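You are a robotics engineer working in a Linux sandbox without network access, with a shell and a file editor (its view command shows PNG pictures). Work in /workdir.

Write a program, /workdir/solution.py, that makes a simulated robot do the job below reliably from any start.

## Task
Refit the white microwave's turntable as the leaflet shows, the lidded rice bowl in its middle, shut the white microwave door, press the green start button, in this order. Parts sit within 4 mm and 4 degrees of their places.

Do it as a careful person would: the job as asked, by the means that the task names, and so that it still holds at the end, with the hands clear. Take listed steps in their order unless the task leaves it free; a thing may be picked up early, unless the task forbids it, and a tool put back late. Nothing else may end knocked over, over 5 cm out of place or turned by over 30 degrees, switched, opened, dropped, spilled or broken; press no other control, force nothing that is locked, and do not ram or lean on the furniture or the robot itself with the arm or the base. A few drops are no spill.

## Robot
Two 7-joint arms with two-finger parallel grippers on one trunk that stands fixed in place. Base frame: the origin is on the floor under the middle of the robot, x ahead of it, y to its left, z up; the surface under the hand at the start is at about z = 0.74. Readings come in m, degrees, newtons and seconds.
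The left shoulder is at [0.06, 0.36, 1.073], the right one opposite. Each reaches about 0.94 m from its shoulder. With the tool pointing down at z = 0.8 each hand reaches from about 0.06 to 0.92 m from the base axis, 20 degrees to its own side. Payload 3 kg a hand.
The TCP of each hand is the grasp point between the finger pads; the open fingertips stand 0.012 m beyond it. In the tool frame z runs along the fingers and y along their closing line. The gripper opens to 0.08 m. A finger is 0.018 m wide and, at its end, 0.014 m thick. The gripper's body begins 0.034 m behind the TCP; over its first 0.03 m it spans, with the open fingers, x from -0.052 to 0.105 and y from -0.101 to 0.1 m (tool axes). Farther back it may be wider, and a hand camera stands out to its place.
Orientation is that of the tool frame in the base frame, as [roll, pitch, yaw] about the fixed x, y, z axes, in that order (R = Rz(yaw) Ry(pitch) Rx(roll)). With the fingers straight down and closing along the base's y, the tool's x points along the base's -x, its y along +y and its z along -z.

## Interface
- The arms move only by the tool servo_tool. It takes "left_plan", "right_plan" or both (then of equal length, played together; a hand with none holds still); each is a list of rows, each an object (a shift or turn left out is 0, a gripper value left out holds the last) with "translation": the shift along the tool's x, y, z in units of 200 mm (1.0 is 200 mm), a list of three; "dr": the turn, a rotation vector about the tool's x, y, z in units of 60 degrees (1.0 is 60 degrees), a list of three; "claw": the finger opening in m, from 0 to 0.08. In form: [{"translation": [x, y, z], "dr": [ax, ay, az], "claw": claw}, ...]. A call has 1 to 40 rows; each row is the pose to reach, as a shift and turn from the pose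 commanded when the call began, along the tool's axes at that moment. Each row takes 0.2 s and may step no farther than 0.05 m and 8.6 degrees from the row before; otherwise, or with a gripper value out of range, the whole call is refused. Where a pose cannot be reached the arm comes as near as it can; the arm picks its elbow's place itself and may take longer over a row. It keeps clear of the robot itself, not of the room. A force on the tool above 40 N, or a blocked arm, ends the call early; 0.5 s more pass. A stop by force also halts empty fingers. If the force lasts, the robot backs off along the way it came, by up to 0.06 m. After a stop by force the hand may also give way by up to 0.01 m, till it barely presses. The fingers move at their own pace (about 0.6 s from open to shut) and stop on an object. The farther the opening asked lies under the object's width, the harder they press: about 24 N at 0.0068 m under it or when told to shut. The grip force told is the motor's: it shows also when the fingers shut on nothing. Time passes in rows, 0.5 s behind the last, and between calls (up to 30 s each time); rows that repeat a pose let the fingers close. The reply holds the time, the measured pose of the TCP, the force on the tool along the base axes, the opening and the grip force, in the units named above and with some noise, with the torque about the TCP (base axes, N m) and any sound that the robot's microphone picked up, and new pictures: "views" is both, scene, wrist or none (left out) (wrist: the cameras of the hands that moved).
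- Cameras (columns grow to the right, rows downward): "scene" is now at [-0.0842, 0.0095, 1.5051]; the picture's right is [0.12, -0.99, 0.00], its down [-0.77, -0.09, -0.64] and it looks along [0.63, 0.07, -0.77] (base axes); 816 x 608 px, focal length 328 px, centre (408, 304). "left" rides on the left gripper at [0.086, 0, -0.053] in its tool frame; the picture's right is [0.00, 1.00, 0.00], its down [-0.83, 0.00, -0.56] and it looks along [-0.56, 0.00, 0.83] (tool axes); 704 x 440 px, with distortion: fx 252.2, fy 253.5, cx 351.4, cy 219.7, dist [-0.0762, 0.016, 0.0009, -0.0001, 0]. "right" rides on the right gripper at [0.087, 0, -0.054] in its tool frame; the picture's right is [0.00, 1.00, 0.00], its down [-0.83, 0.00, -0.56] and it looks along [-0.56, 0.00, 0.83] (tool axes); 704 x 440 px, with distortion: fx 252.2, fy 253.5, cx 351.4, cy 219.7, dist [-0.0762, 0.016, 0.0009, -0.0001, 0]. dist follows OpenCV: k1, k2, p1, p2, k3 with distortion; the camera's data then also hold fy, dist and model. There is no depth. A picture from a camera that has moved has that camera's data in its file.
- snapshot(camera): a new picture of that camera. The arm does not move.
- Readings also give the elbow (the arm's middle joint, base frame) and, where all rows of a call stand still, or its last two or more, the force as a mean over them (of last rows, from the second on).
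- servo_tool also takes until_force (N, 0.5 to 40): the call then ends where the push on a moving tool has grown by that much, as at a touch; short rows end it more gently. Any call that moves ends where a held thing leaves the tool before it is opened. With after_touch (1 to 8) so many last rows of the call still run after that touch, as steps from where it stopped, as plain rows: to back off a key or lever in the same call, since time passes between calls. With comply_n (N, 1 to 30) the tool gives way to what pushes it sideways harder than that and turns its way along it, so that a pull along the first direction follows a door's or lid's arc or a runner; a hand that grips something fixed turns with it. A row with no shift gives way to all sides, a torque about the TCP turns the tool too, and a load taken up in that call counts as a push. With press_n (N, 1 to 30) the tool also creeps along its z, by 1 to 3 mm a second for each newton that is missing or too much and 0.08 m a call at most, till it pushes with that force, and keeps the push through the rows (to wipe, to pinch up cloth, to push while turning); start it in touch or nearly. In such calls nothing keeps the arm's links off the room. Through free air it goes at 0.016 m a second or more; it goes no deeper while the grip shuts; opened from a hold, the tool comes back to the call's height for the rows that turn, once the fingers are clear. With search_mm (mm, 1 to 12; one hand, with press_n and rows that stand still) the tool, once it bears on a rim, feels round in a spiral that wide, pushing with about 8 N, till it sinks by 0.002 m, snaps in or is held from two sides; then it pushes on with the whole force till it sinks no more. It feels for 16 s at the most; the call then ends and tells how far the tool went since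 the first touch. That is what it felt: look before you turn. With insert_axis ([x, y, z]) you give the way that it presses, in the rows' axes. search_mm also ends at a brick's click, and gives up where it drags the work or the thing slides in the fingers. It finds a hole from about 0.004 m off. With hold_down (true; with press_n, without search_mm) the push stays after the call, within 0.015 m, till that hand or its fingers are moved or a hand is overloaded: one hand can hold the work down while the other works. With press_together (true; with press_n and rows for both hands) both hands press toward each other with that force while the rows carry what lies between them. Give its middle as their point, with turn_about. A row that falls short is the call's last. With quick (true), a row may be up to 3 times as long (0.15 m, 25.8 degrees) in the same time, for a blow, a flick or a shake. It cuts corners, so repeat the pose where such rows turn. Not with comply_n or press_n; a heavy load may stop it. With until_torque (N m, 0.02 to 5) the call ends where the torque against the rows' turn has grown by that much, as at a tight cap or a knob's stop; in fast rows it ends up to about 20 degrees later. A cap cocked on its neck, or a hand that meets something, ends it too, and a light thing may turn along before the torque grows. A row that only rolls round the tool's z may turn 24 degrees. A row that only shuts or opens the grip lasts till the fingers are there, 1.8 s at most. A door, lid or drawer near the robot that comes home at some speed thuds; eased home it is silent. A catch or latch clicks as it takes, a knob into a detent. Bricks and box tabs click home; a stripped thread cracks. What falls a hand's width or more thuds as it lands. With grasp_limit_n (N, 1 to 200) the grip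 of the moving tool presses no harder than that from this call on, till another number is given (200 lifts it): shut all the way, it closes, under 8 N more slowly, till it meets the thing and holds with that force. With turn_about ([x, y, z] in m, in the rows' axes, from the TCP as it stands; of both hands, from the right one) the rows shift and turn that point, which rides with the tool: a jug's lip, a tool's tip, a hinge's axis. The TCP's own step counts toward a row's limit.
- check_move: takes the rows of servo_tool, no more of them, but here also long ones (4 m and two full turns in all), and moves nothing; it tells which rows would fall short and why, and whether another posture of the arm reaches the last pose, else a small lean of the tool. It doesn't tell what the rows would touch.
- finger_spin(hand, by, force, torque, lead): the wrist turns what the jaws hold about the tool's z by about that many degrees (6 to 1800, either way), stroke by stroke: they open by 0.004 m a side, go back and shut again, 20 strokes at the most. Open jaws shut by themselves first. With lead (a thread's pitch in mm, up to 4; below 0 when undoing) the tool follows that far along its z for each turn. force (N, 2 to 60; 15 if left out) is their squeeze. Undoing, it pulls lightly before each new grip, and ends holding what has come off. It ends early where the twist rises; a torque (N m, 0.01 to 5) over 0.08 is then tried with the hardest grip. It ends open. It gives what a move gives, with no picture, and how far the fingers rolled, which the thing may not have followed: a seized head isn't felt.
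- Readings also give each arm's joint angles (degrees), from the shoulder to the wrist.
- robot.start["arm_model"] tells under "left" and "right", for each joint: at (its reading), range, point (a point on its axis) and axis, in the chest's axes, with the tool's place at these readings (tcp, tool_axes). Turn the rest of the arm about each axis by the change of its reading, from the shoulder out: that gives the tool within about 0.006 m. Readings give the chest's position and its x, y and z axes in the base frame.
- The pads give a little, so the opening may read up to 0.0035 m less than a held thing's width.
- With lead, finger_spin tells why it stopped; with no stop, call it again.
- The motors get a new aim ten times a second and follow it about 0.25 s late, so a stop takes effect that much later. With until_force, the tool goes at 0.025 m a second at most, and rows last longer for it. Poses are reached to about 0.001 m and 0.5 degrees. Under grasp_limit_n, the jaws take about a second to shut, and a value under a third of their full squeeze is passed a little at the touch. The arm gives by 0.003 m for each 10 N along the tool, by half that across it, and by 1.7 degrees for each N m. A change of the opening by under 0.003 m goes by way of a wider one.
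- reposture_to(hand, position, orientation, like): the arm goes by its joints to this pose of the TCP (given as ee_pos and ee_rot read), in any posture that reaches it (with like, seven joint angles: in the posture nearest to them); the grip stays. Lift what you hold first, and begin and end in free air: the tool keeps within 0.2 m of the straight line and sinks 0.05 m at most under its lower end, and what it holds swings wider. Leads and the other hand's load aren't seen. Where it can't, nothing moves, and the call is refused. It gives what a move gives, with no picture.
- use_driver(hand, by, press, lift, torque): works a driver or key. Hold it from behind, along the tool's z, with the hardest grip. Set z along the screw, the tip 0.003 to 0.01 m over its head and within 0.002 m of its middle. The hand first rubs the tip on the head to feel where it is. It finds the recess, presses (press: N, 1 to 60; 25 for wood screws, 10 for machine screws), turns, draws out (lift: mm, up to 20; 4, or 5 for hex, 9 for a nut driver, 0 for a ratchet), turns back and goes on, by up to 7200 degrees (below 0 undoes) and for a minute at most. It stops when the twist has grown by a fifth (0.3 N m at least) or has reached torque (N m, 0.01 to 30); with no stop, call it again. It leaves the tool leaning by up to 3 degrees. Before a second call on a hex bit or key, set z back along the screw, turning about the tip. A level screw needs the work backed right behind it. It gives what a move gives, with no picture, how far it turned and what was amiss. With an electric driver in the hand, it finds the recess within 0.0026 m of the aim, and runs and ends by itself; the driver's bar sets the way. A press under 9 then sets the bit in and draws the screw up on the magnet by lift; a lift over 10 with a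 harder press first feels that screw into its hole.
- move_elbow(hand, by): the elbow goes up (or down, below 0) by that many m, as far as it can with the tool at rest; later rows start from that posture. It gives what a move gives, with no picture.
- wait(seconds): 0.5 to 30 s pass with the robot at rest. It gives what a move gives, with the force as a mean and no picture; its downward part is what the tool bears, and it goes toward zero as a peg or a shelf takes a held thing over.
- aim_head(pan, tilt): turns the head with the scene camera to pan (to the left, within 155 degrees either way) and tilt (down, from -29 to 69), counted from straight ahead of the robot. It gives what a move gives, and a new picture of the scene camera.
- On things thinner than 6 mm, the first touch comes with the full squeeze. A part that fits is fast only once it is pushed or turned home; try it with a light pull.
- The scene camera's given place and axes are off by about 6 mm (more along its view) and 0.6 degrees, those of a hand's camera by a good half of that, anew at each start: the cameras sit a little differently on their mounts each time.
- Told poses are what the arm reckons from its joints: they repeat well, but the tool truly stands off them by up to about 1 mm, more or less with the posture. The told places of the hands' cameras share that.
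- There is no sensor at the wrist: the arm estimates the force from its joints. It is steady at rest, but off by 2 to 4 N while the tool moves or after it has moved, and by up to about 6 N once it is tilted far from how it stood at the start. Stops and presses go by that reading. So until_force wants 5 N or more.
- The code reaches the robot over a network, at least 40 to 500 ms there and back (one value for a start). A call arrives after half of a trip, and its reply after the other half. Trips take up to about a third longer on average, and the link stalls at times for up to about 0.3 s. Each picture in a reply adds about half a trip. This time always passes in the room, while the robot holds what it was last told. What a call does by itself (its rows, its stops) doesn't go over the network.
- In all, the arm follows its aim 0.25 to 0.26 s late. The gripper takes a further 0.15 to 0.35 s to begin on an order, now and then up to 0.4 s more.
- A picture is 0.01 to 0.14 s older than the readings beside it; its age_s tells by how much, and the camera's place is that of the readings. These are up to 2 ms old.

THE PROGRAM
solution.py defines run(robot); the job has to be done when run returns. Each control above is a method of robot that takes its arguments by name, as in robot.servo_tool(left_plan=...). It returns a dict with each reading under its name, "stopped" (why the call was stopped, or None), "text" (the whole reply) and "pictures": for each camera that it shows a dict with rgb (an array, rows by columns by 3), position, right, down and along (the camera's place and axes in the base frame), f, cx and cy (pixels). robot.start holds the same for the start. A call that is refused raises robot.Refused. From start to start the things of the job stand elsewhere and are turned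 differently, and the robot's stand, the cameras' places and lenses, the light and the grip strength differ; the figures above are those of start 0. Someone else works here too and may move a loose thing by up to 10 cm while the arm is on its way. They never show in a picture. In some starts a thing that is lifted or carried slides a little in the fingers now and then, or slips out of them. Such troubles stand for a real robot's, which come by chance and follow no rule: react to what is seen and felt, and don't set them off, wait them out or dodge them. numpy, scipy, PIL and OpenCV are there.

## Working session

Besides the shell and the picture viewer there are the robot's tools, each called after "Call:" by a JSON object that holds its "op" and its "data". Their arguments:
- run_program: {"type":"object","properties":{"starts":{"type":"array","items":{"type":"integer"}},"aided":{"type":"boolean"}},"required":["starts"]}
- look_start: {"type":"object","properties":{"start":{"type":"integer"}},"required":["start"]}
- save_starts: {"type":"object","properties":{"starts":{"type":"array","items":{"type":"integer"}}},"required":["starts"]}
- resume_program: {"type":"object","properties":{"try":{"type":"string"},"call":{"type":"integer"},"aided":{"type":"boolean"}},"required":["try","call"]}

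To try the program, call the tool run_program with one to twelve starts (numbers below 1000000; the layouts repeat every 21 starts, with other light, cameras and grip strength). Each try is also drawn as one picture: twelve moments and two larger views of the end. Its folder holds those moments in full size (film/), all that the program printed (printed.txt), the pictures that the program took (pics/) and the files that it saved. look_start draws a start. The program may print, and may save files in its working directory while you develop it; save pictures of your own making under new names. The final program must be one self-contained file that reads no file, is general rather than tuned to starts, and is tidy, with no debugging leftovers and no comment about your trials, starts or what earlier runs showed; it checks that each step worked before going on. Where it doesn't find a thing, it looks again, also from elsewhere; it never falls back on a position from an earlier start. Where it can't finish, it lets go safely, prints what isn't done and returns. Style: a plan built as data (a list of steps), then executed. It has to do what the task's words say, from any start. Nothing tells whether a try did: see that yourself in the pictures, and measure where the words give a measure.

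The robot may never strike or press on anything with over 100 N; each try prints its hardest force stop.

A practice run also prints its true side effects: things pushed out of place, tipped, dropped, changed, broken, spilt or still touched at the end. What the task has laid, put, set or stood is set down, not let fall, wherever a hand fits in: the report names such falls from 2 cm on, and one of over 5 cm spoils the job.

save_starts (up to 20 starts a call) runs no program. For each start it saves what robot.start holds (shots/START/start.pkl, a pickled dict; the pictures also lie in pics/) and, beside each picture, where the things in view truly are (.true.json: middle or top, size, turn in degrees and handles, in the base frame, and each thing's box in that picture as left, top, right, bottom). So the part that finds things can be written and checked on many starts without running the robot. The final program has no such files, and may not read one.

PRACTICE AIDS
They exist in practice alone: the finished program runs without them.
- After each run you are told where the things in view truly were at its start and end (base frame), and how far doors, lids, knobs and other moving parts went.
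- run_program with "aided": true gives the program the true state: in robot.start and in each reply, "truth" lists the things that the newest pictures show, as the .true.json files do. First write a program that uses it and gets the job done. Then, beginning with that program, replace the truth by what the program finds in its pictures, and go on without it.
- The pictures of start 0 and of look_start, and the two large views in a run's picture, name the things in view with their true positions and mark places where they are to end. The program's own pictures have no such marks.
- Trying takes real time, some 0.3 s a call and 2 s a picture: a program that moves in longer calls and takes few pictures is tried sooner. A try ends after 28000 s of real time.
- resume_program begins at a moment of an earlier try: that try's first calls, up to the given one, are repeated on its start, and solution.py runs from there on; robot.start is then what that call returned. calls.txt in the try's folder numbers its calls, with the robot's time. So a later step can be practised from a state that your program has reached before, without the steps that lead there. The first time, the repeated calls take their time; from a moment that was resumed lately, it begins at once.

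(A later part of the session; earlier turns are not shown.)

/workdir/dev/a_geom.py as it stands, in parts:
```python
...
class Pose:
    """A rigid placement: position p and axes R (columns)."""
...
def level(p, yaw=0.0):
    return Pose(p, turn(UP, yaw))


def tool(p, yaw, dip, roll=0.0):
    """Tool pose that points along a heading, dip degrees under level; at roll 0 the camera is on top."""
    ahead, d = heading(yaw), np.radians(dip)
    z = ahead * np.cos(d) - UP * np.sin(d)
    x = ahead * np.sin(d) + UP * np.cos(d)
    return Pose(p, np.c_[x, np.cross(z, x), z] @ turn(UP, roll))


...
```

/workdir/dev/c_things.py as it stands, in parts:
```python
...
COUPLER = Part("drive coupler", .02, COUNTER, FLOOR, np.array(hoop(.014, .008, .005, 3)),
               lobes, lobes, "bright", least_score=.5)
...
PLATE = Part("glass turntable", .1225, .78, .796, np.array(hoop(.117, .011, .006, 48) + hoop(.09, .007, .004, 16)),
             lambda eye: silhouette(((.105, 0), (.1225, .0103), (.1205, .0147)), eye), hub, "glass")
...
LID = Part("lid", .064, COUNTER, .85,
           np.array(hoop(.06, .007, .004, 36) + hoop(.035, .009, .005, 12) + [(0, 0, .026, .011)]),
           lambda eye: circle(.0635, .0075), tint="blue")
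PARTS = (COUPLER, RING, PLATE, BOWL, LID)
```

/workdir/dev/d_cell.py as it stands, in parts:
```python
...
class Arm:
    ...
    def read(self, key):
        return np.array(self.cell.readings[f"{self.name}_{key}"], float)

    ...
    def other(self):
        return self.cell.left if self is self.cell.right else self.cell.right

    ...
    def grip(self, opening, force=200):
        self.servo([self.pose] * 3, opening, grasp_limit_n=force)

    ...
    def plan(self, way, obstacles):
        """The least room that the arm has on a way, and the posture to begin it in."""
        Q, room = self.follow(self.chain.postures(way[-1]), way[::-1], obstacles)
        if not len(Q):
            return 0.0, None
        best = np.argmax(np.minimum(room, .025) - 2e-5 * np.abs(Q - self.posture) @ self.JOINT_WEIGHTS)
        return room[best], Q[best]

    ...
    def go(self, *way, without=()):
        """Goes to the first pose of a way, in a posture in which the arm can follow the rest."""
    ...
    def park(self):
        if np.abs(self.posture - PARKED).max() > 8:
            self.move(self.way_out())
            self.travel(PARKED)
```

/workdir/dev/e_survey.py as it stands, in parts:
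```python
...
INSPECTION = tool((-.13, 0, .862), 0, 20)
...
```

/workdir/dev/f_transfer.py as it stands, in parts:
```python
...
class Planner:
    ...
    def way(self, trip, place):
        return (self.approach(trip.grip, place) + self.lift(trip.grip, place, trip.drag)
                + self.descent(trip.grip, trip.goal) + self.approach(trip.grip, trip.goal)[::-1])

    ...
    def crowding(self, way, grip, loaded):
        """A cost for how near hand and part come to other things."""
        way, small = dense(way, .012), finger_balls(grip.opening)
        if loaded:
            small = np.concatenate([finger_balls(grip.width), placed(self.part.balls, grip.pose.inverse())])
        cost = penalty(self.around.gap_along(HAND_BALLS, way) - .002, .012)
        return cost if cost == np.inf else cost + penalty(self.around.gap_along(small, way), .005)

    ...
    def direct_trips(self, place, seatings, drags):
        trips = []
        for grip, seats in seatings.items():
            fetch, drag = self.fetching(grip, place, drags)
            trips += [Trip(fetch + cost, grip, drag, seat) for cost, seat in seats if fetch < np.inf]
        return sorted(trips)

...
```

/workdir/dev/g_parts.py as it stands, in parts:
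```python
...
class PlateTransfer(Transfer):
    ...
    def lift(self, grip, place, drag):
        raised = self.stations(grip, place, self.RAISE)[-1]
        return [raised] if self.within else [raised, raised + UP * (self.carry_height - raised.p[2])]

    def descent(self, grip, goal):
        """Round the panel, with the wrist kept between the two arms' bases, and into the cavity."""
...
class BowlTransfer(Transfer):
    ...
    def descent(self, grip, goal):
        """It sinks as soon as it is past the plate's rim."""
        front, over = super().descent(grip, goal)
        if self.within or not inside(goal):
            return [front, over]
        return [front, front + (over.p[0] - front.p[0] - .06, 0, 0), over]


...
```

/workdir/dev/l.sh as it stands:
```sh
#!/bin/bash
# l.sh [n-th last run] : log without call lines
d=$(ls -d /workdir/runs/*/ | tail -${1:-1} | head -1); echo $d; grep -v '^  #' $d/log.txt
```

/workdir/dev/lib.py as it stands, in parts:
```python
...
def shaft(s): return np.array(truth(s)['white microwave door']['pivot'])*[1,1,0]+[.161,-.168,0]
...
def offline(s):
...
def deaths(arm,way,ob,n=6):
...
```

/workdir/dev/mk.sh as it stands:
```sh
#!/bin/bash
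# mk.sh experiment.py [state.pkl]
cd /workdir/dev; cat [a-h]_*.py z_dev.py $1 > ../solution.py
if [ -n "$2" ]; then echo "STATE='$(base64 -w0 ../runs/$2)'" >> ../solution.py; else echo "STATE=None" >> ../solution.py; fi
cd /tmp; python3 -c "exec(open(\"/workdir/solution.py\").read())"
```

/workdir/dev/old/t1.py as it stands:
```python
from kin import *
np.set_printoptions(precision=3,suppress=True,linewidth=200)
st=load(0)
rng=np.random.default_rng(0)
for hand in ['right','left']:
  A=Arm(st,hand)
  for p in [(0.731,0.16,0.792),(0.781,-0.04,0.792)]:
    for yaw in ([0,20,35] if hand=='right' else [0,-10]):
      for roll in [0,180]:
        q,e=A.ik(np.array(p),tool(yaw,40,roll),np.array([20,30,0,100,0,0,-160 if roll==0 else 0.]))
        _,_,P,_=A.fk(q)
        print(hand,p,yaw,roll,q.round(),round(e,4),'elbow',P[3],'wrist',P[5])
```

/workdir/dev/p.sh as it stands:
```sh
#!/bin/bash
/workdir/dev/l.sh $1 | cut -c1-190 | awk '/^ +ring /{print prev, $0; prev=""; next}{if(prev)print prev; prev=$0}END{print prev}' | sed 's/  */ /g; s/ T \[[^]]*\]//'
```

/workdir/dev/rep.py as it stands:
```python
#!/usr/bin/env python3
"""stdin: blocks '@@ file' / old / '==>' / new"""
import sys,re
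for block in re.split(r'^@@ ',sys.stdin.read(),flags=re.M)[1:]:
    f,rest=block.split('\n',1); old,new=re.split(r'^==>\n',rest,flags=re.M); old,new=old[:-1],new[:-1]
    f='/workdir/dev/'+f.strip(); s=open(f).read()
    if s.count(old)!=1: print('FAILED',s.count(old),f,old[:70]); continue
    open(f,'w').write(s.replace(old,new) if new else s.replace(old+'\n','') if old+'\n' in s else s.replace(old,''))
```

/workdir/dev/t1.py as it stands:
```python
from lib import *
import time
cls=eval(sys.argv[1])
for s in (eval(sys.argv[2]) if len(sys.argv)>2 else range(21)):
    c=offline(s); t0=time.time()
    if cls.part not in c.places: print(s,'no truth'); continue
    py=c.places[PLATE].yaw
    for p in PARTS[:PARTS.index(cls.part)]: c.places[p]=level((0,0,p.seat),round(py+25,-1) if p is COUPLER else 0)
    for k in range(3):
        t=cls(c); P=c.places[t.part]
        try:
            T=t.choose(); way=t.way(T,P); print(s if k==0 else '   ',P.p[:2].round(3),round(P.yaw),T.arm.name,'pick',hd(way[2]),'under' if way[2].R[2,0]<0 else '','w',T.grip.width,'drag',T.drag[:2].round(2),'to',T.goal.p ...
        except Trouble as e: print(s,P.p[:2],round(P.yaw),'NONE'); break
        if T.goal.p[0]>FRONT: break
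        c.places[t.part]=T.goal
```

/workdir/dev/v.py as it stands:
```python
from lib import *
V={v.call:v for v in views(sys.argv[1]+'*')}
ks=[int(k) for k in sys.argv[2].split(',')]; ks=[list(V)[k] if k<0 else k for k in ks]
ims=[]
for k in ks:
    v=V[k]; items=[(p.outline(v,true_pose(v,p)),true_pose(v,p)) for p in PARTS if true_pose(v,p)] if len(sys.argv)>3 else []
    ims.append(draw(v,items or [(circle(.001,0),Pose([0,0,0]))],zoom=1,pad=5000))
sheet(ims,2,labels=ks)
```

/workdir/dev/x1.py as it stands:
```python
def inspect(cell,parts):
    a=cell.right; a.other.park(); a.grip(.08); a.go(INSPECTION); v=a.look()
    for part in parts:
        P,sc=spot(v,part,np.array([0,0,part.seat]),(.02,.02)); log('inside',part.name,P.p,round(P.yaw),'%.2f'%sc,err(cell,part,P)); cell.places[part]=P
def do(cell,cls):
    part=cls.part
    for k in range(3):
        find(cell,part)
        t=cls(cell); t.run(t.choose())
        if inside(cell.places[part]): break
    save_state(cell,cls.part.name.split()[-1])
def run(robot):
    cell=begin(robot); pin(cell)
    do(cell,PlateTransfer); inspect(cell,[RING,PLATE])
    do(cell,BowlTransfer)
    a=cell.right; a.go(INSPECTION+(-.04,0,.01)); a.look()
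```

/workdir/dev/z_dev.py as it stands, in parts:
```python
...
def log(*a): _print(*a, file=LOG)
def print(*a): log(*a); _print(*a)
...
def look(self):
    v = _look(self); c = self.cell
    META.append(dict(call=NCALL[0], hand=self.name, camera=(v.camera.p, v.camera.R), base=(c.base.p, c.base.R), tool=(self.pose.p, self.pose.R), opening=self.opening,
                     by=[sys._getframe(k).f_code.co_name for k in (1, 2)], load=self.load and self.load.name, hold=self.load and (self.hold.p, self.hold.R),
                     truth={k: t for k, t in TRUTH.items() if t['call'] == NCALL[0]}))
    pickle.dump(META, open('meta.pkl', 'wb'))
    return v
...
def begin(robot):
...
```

```bash
cd /workdir/dev; cat > t6.py <<'EOF'
from lib import *
cls=eval(sys.argv[1])
for s in eval(sys.argv[2]):
    c=offline(s); py=c.places[PLATE].yaw
    for p in PARTS[:PARTS.index(cls.part)]: c.places[p]=level((0,0,p.seat),round(py+25,-1) if p is COUPLER else 0)
    t=cls(c); P=t.place; print(s,P.p,shaft(s))
    seatings = {g: seats for g in t.grips if g.enters and (seats := list(t.seatings(g)))}
    T=t.direct_trips(P,seatings,t.drags); out=[]
    for k,trip in enumerate(T[:40]):
        g=trip.grip; x=t.crowding([t.lift(g,P,trip.drag)[-1],t.descent(g,trip.goal)[0]],g,True); W=t.way(trip,P)
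        out.append('%d:%.0f>%.0f c%.0f x%.0f %s'%(k,W[2].heading,W[-3].heading,trip.cost,x,[round(1e3*float(a.plan(W,t.around)[0])) for a in c.arms if a.name in t.hands]))
    print(len(T),'; '.join(out))
    if len(sys.argv)>3:
        for a in c.arms:
            if a.name in t.hands: deaths(a,t.way(T[int(sys.argv[3])],P),t.around,4)
EOF
python3 t6.py LidTransfer '[0,15]' 0
```

```text
0 [-0.206 -0.272  0.74 ] [0.731 0.16  0.   ]
32 0:5>0 c7 xinf [0, 0]; 1:-25>-0 c7 xinf [0, 23]; 2:35>0 c7 xinf [0, 0]; 3:-10>-5 c7 xinf [0, 19]; 4:20>5 c7 xinf [0, 0]; 5:-10>5 c7 xinf [0, 19]; 6:20>-5 c7 xinf [0, 0]; 7:65>0 c7 xinf [0, 0]; 8:50>5 c7 xinf [0, 0]; 9:50>-5 c7 xinf [0, 0]; 10:80>5 c7 xinf [0, 0]; 11:80>-5 c7 xinf [0, 0]; 12:5>-10 c7 xinf [0, 0]; 13:5>10 c7 xinf [13, 6]; 14:-25>-10 c7 xinf [0, 27]; 15:35>10 c7 xinf [13, 0]; 16:-25>10 c7 xinf [13, 17]; 17:35>-10 c7 xinf [0, 0]; 18:65>10 c7 xinf [12, 0]; 19:65>-10 c7 xinf [0, 0]; 20:-10>-15 c8 xinf [0, 24]; 21:20>15 c8 xinf [28, 0]; 22:-10>15 c8 xinf [28, 18]; 23:20>-15 c8 xinf [0, 0]; 24:50>15 c8 xinf [26, 0]; 25:50>-15 c8 xinf [0, 0]; 26:80>15 c8 xinf [0, 0]; 27:80>-15 c8 xinf [0, 0]; 28:35>20 c8 xinf [26, 0]; 29:5>20 c8 xinf [28, 0]; 30:65>20 c8 xinf [18, 0]; 31:-25>20 c8 xinf [21, 11]
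left alive 0 of 13
   3/49 [-0.01  0.    0.89] q[47, 37, -30, 109, -150, 26, -182] link 11 [-0.16  0.04  1.04]
   3/49 [-0.01  0.    0.89] q[54, 40, -38, 108, -152, 24, -175] link 12 [-0.16 -0.02  1.04]
   3/49 [-0.01  0.    0.89] q[57, 42, -41, 108, -153, 23, -172] link 12 [-0.17 -0.02  1.04]
   5/49 [-0.03 -0.    0.92] q[96, 100, -79, 111, 167, 18, -67] j5
right alive 0 of 17
   38/49 [-0.25 -0.27  0.82] q[92, 46, -52, 153, -1, -34, 56] j6
   38/49 [-0.25 -0.27  0.82] q[89, 43, -47, 153, 5, -34, 48] j6
   38/49 [-0.25 -0.27  0.82] q[85, 41, -42, 153, 12, -35, 41] j6
   38/49 [-0.25 -0.27  0.82] q[78, 38, -34, 152, 20, -36, 31] j6
15 [-0.179 -0.298  0.74 ] [0.681 0.11  0.   ]
32 0:14>0 c7 xinf [0, 0]; 1:44>0 c7 xinf [0, 0]; 2:-1>-5 c7 xinf [0, 0]; 3:29>5 c7 xinf [10, 0]; 4:-1>5 c7 xinf [10, 0]; 5:29>-5 c7 xinf [0, 0]; 6:74>0 c7 xinf [0, 0]; 7:59>5 c7 xinf [10, 0]; 8:59>-5 c7 xinf [0, 0]; 9:89>5 c8 xinf [0, 0]; 10:89>-5 c8 xinf [0, 0]; 11:14>-10 c8 xinf [0, 0]; 12:14>10 c8 xinf [26, 0]; 13:44>10 c8 xinf [25, 0]; 14:44>-10 c8 xinf [0, 0]; 15:74>10 c8 xinf [0, 0]; 16:74>-10 c8 xinf [0, 0]; 17:104>0 c8 xinf [0, 0]; 18:-1>-15 c8 xinf [0, 0]; 19:29>15 c8 xinf [24, 0]; 20:-1>15 c8 xinf [29, 0]; 21:29>-15 c8 xinf [0, 0]; 22:59>15 c8 xinf [12, 0]; 23:59>-15 c8 xinf [0, 0]; 24:89>15 c8 xinf [0, 0]; 25:104>10 c8 xinf [0, 0]; 26:89>-15 c8 xinf [0, 0]; 27:104>-10 c8 xinf [0, 0]; 28:44>20 c9 xinf [28, 0]; 29:14>20 c9 xinf [28, 0]; 30:74>20 c9 xinf [0, 0]; 31:104>20 c9 xinf [0, 0]
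left alive 0 of 17
   3/51 [-0.01  0.    0.89] q[65, 38, -42, 115, -142, 26, -181] link 11 [-0.16  0.04  1.04]
   3/51 [-0.01  0.    0.89] q[73, 43, -50, 113, -144, 22, -173] link 12 [-0.17 -0.02  1.04]
   3/51 [-0.01  0.    0.89] q[77, 47, -55, 112, -146, 19, -165] link 12 [-0.17 -0.03  1.04]
   4/51 [-0.02 -0.    0.9 ] q[104, 102, -76, 113, 153, 15, -50] j2
right alive 0 of 17
   33/51 [-0.22 -0.28  0.91] q[92, 15, -58, 167, 10, -35, 17] j6
   33/51 [-0.22 -0.28  0.91] q[106, 29, -79, 167, -18, -36, 46] j6
   33/51 [-0.22 -0.28  0.91] q[103, 22, -73, 168, -6, -35, 33] j6
   33/51 [-0.22 -0.28  0.91] q[100, 19, -68, 168, 1, -35, 26] j6
```

```bash
cd /workdir/dev; ./rep.py <<'EOF'
@@ g_parts.py
        way = [tool((x, over.p[1], .906), over.heading, dip, 180) for x, dip in ((-.245, 47), (-.14, 35), (-.07, 22))]
==>
        way = [Pose((-.27, self.place.p[1], .84), (self.place * grip.pose).R)]
        way += [tool((x, over.p[1], .906), over.heading, dip, 180) for x, dip in ((-.26, 47), (-.14, 35), (-.07, 22))]
@@ g_parts.py
LID, .869, .005, .008
==>
LID, .76, .005, .008
EOF
python3 t1.py LidTransfer 'range(0,11)' > /tmp/o1 & timeout 500 python3 t1.py LidTransfer 'range(11,21)' > /tmp/o2; wait; cat /tmp/o1 /tmp/o2 | sed 's/under w 0.0184//; s/to .0. 0..//; s/gap.*//'
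```

```text
0 [-0.206 -0.272] 5 right pick h-25 d47  drag [-0.04  0.  ]  30 h-0 d22 cost 7.0 [0.023] 
1 [-0.187 -0.272] -3 right pick h-18 d47  drag [-0.04 -0.04]  10 h-5 d22 cost 8.1 [0.023] 
2 [-0.228 -0.273] 6 left pick h51 d47  drag [-0.02  0.  ]  -40 h5 d22 cost 5.3 [0.016] 
3 [-0.192 -0.275] -7 left pick h8 d47  drag [-0.04  0.  ]  -10 h5 d22 cost 8.4 [0.016] 
4 [-0.217 -0.276] -3 left pick h42 d47  drag [-0.02  0.  ]  -40 h5 d22 cost 5.8 [0.016] 
5 [-0.223 -0.271] -8 right pick h-23 d47  drag [-0.02  0.  ]  10 h-5 d22 cost 6.8 [0.023] 
6 [-0.236 -0.276] 8 right pick h-37 d47  drag [0. 0.]  40 h-5 d22 cost 6.7 [0.024] 
7 [-0.225 -0.267] 0 right pick h-30 d47  drag [-0.02  0.  ]  30 h-0 d22 cost 6.8 [0.023] 
8 [-0.223 -0.28 ] -4 left pick h41 d47  drag [-0.02  0.  ]  -40 h5 d22 cost 5.3 [0.015] 
9 [-0.236 -0.262] 0 right pick h-30 d47  drag [0. 0.]  30 h-0 d22 cost 6.6 [0.023] 
10 [-0.223 -0.282] -10 left pick h50 d47  drag [-0.02  0.  ]  -50 h10 d22 cost 6.6 [0.013] 
11 [-0.229 -0.275] 6 right pick h-39 d47  drag [-0.02  0.  ]  40 h-5 d22 cost 6.9 [0.027] 
12 [-0.232 -0.289] -3 left pick h42 d47  drag [0. 0.]  -30 h15 d22 cost 5.3 [0.023] 
13 [-0.203 -0.287] -6 right pick h-21 d47  drag [-0.04  0.  ]  10 h-5 d22 cost 7.3 [0.013] 
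14 [-0.223 -0.28 ] 2 left pick h-28 d47  drag [-0.02  0.  ]  30 h-0 d22 cost 7.8 [0.022] 
15 [-0.179 -0.298] 14 left pick h14 d47  drag [-0.04 -0.02]  10 h10 d22 cost 8.8 [0.025] 
16 [-0.198 -0.272] -5 left pick h-5 d47  drag [-0.04  0.  ]  0 h0 d22 cost 8.2 [0.025] 
17 [-0.171 -0.288] -4 NONE
18 [-0.187 -0.277] 7 left pick h22 d47  drag [-0.04 -0.04]  -10 h5 d22 cost 8.5 [0.016] 
19 [-0.202 -0.272] -1 right pick h-16 d47  drag [-0.04  0.  ]  10 h-5 d22 cost 7.1 [0.022] 
20 [-0.208 -0.287] 0 right pick h-30 d47  drag [-0.02 -0.02]  30 h-0 d22 cost 7.5 [0.022] 
```

```bash
cd /workdir/dev; python3 - <<'EOF'
s=open('x1.py').read()
s=s[:s.index('def run')]+'''def run(robot):
    cell=begin(robot)
    LID.least_score=.05
    do(cell,LidTransfer)
    a=cell.right; a.other.park(); a.go(INSPECTION+(-.04,0,.01)); a.look()
'''
open('x1.py','w').write(s)
EOF
./mk.sh x1.py 034_start3/state_bowl.pkl
```

```text
(no output)
```

Call:
{"op": "resume_program", "data": {"try": "034_start3", "call": 165, "aided": true}}

```text
start 3: the program ran to its end; ended at 450 s after 29 calls; force stops 0; side effects: none; picture: runs/035_start3/film.png
truly, at the start (base frame, m): roller ring middle [0.524, 0.179, 0.747], turned -78.0 degrees; small glass turntable middle [0.67, -0.351, 0.784], turned -97.0 degrees; bowl of lemon rice middle [0.492, -0.024, 0.767], turned -90.0 degrees; splatter lid middle [0.589, -0.165, 0.758], turned -97.0 degrees; drive coupler middle [0.613, 0.028, 0.746], turned -92.0 degrees; white microwave door middle [0.452, 0.265, 0.89], turned to 90.0 degrees (shut 0.0, open 90.0); green start button middle [0.616, -0.135, 0.812], slid to -0.0 (shut 0.0, open 0.003); white microwave time dial middle [0.609, -0.113, 0.89], turned to 0.0 degrees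 (shut 0.0, open 300.0); turntable leaflet middle [0.767, 0.055, 1.153], turned -90.0 degrees; red stop button middle [0.616, -0.091, 0.812], slid to -0.0 (shut 0.0, open 0.003); drying stand middle [0.67, -0.351, 0.76], turned -97.0 degrees
truly, at the end (base frame, m): roller ring middle [0.786, 0.11, 0.789], turned -101.0 degrees; small glass turntable middle [0.782, 0.11, 0.8], turned -67.0 degrees; bowl of lemon rice middle [0.781, 0.11, 0.828], turned -92.0 degrees; splatter lid middle [0.781, 0.11, 0.867], turned -90.0 degrees; white microwave door middle [0.452, 0.265, 0.89], turned to 90.0 degrees (shut 0.0, open 90.0); green start button middle [0.616, -0.135, 0.812], slid to -0.0 (shut 0.0, open 0.003); red stop button middle [0.616, -0.091, 0.812], slid to -0.0 (shut 0.0, open 0.003); white microwave time dial middle [0.609, -0.113, 0.89], turned to 0.0 degrees (shut 0.0, open 300.0); turntable leaflet middle [0.767, 0.055, 1.153], turned -90.0 degrees
truly, parts that move: white microwave door turns from 0 (shut) to 90 (open) degrees: 90 at the start, 90 to 90 on the way, 90 at the end; green start button slides from 0 (shut) to 3 (open) mm: -0 at the start, -0 to -0 on the way, -0 at the end; white microwave time dial turns from 0 (shut) to 300 (open) degrees: 0 at the start, 0 to 0 on the way, 0 at the end; red stop button slides from 0 (shut) to 3 (open) mm: -0 at the start, -0 to -0 on the way, -0 at the end
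```

```bash
cd /workdir/dev; ./p.sh; cat > c.sh <<'EOF'
#!/bin/bash
# c.sh from to [n-th last run] : call lines
d=$(ls -d /workdir/runs/*/ | tail -${3:-1} | head -1); [ -d /workdir/runs/$3 -a -n "$3" ] && d=/workdir/runs/$3
grep '^  #' $d/log.txt | awk -v a=$1 -v b=$2 '{n=substr($1,2)+0; if(n>=a&&n<=b)print}' | sed 's/q \[[^]]*\]//; s/  */ /g' | cut -c1-${W:-150}
EOF
chmod +x c.sh; ./c.sh 170 220
```

```text
/workdir/runs/035_start3/
survey lid [-0.1928 -0.2739 0.74 ] 0 0.75 ERR [-0.8 1.1 0. ] 7 true [-0.192 -0.275 0.74 ] yaw -7 tilt 0
confirm [-0.0002 -0.002 0. ] 0.49 ERR [-1. -0.8 0. ] 7 true [-0.192 -0.275 0.74 ] yaw -7 tilt 0
confirm [ 0.0002 -0.0001 0. ] 0.42 ERR [-0.8 -0.9 0. ] 7 true [-0.192 -0.275 0.74 ] yaw -7 tilt 0
load [ 0.0069 0.0064 -0.0013] tilt 3.3 0.35 ERR [ 6.5 5.6 -0.9] 7 true [-0.233 -0.275 0.759] yaw -7 tilt 0
load [ 0.0036 -0.0096 0.0029] tilt 36.9 0.31 ERR [19.3 -3.6 7.5] 7 true [-0.018 0.003 0.886] yaw -1 tilt 33
load [ 0.0052 -0.0014 -0.0003] tilt 0.7 0.18 ERR [ 5.2 -1.4 -0.3] 10 true [ 0. -0. 0.85] yaw 0 tilt 1
STATE lid call 190 t 441.1
 #170 r serv t394 [-0.3299 -0.1699 1.0001] h0 d50 F [ 2. 4.1 -0.7] o0.0794 g0 
 #172 r serv t399 [-0.3299 -0.1699 1.0001] h0 d50 F [ 0.8 3. -1. ] o0.0794 g0 
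 #173 r repo t402 [-0.3462 -0.199 0.8397] h-15 d65 F [ 1.4 2.8 -0.7] o0.0794 g0 off 2 
 #174 r repo t405 [-0.2639 -0.2659 0.8371] h-15 d47 F [ 1.8 2. -1.3] o0.0794 g0 off 0 
 #175 r serv t406 [-0.2228 -0.2653 0.8373] h-15 d47 F [ 2. 3.1 -1.1] o0.0794 g0 
 #177 r serv t409 [-0.223 -0.2653 0.8372] h-15 d47 F [1.1 1.4 0.2] o0.0329 g0 
 #178 r serv t411 [-0.2064 -0.2724 0.8023] h-15 d47 F [1.2 1.9 0.5] o0.0329 g0 
 #180 r serv t415 [-0.195 -0.2757 0.7778] h-16 d47 F [1.6 3.6 0.1] o0.0329 g0 
 #181 r serv t417 [-0.1942 -0.2755 0.7778] h-16 d47 F [0.9 3.9 0.1] o0.0207 g45 
 #182 r serv t419 [-0.2349 -0.2754 0.7972] h-15 d47 F [ 0.5 0.7 -2.9] o0.0207 g45 
 #184 r serv t427 [-0.0301 0.0047 0.9197] h-8 d14 F [ 2.2 1.6 -2.2] o0.0207 g45 
 #186 r serv t430 [-0.0302 0.0046 0.9194] h-8 d14 F [ 4. 1.4 -1.7] o0.0217 g6 
 #187 r serv t436 [-0.0054 0.0006 0.8859] h-8 d22 F [1.4 1.5 0.6] o0.0217 g6 
 #189 r serv t438 [-0.0054 0.0007 0.886 ] h-8 d22 F [0.7 3.2 1.4] o0.0245 g0 
 #190 r serv t441 [-0.0396 0.0048 0.8992] h-8 d22 F [ 4.6 2.6 -1.6] o0.0245 g0 
 #191 r serv t444 [-0.1597 -0.0356 0.8994] h-8 d22 F [ 3.1 2.6 -0.9] o0.0245 g0 
 #192 r repo t448 [-0.1697 -0.0398 0.8718] h-0 d20 F [1.5 1. 0.1] o0.0245 g0 off 2 
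 #193 r serv t450 [-0.1703 -0.0008 0.8732] h0 d20 F [ 3.4 -0.1 -0.3] o0.0245 g0 
```

```bash
cd /workdir/dev; python3 v.py 035 179,183,185,194
```

```text
(no output)
```

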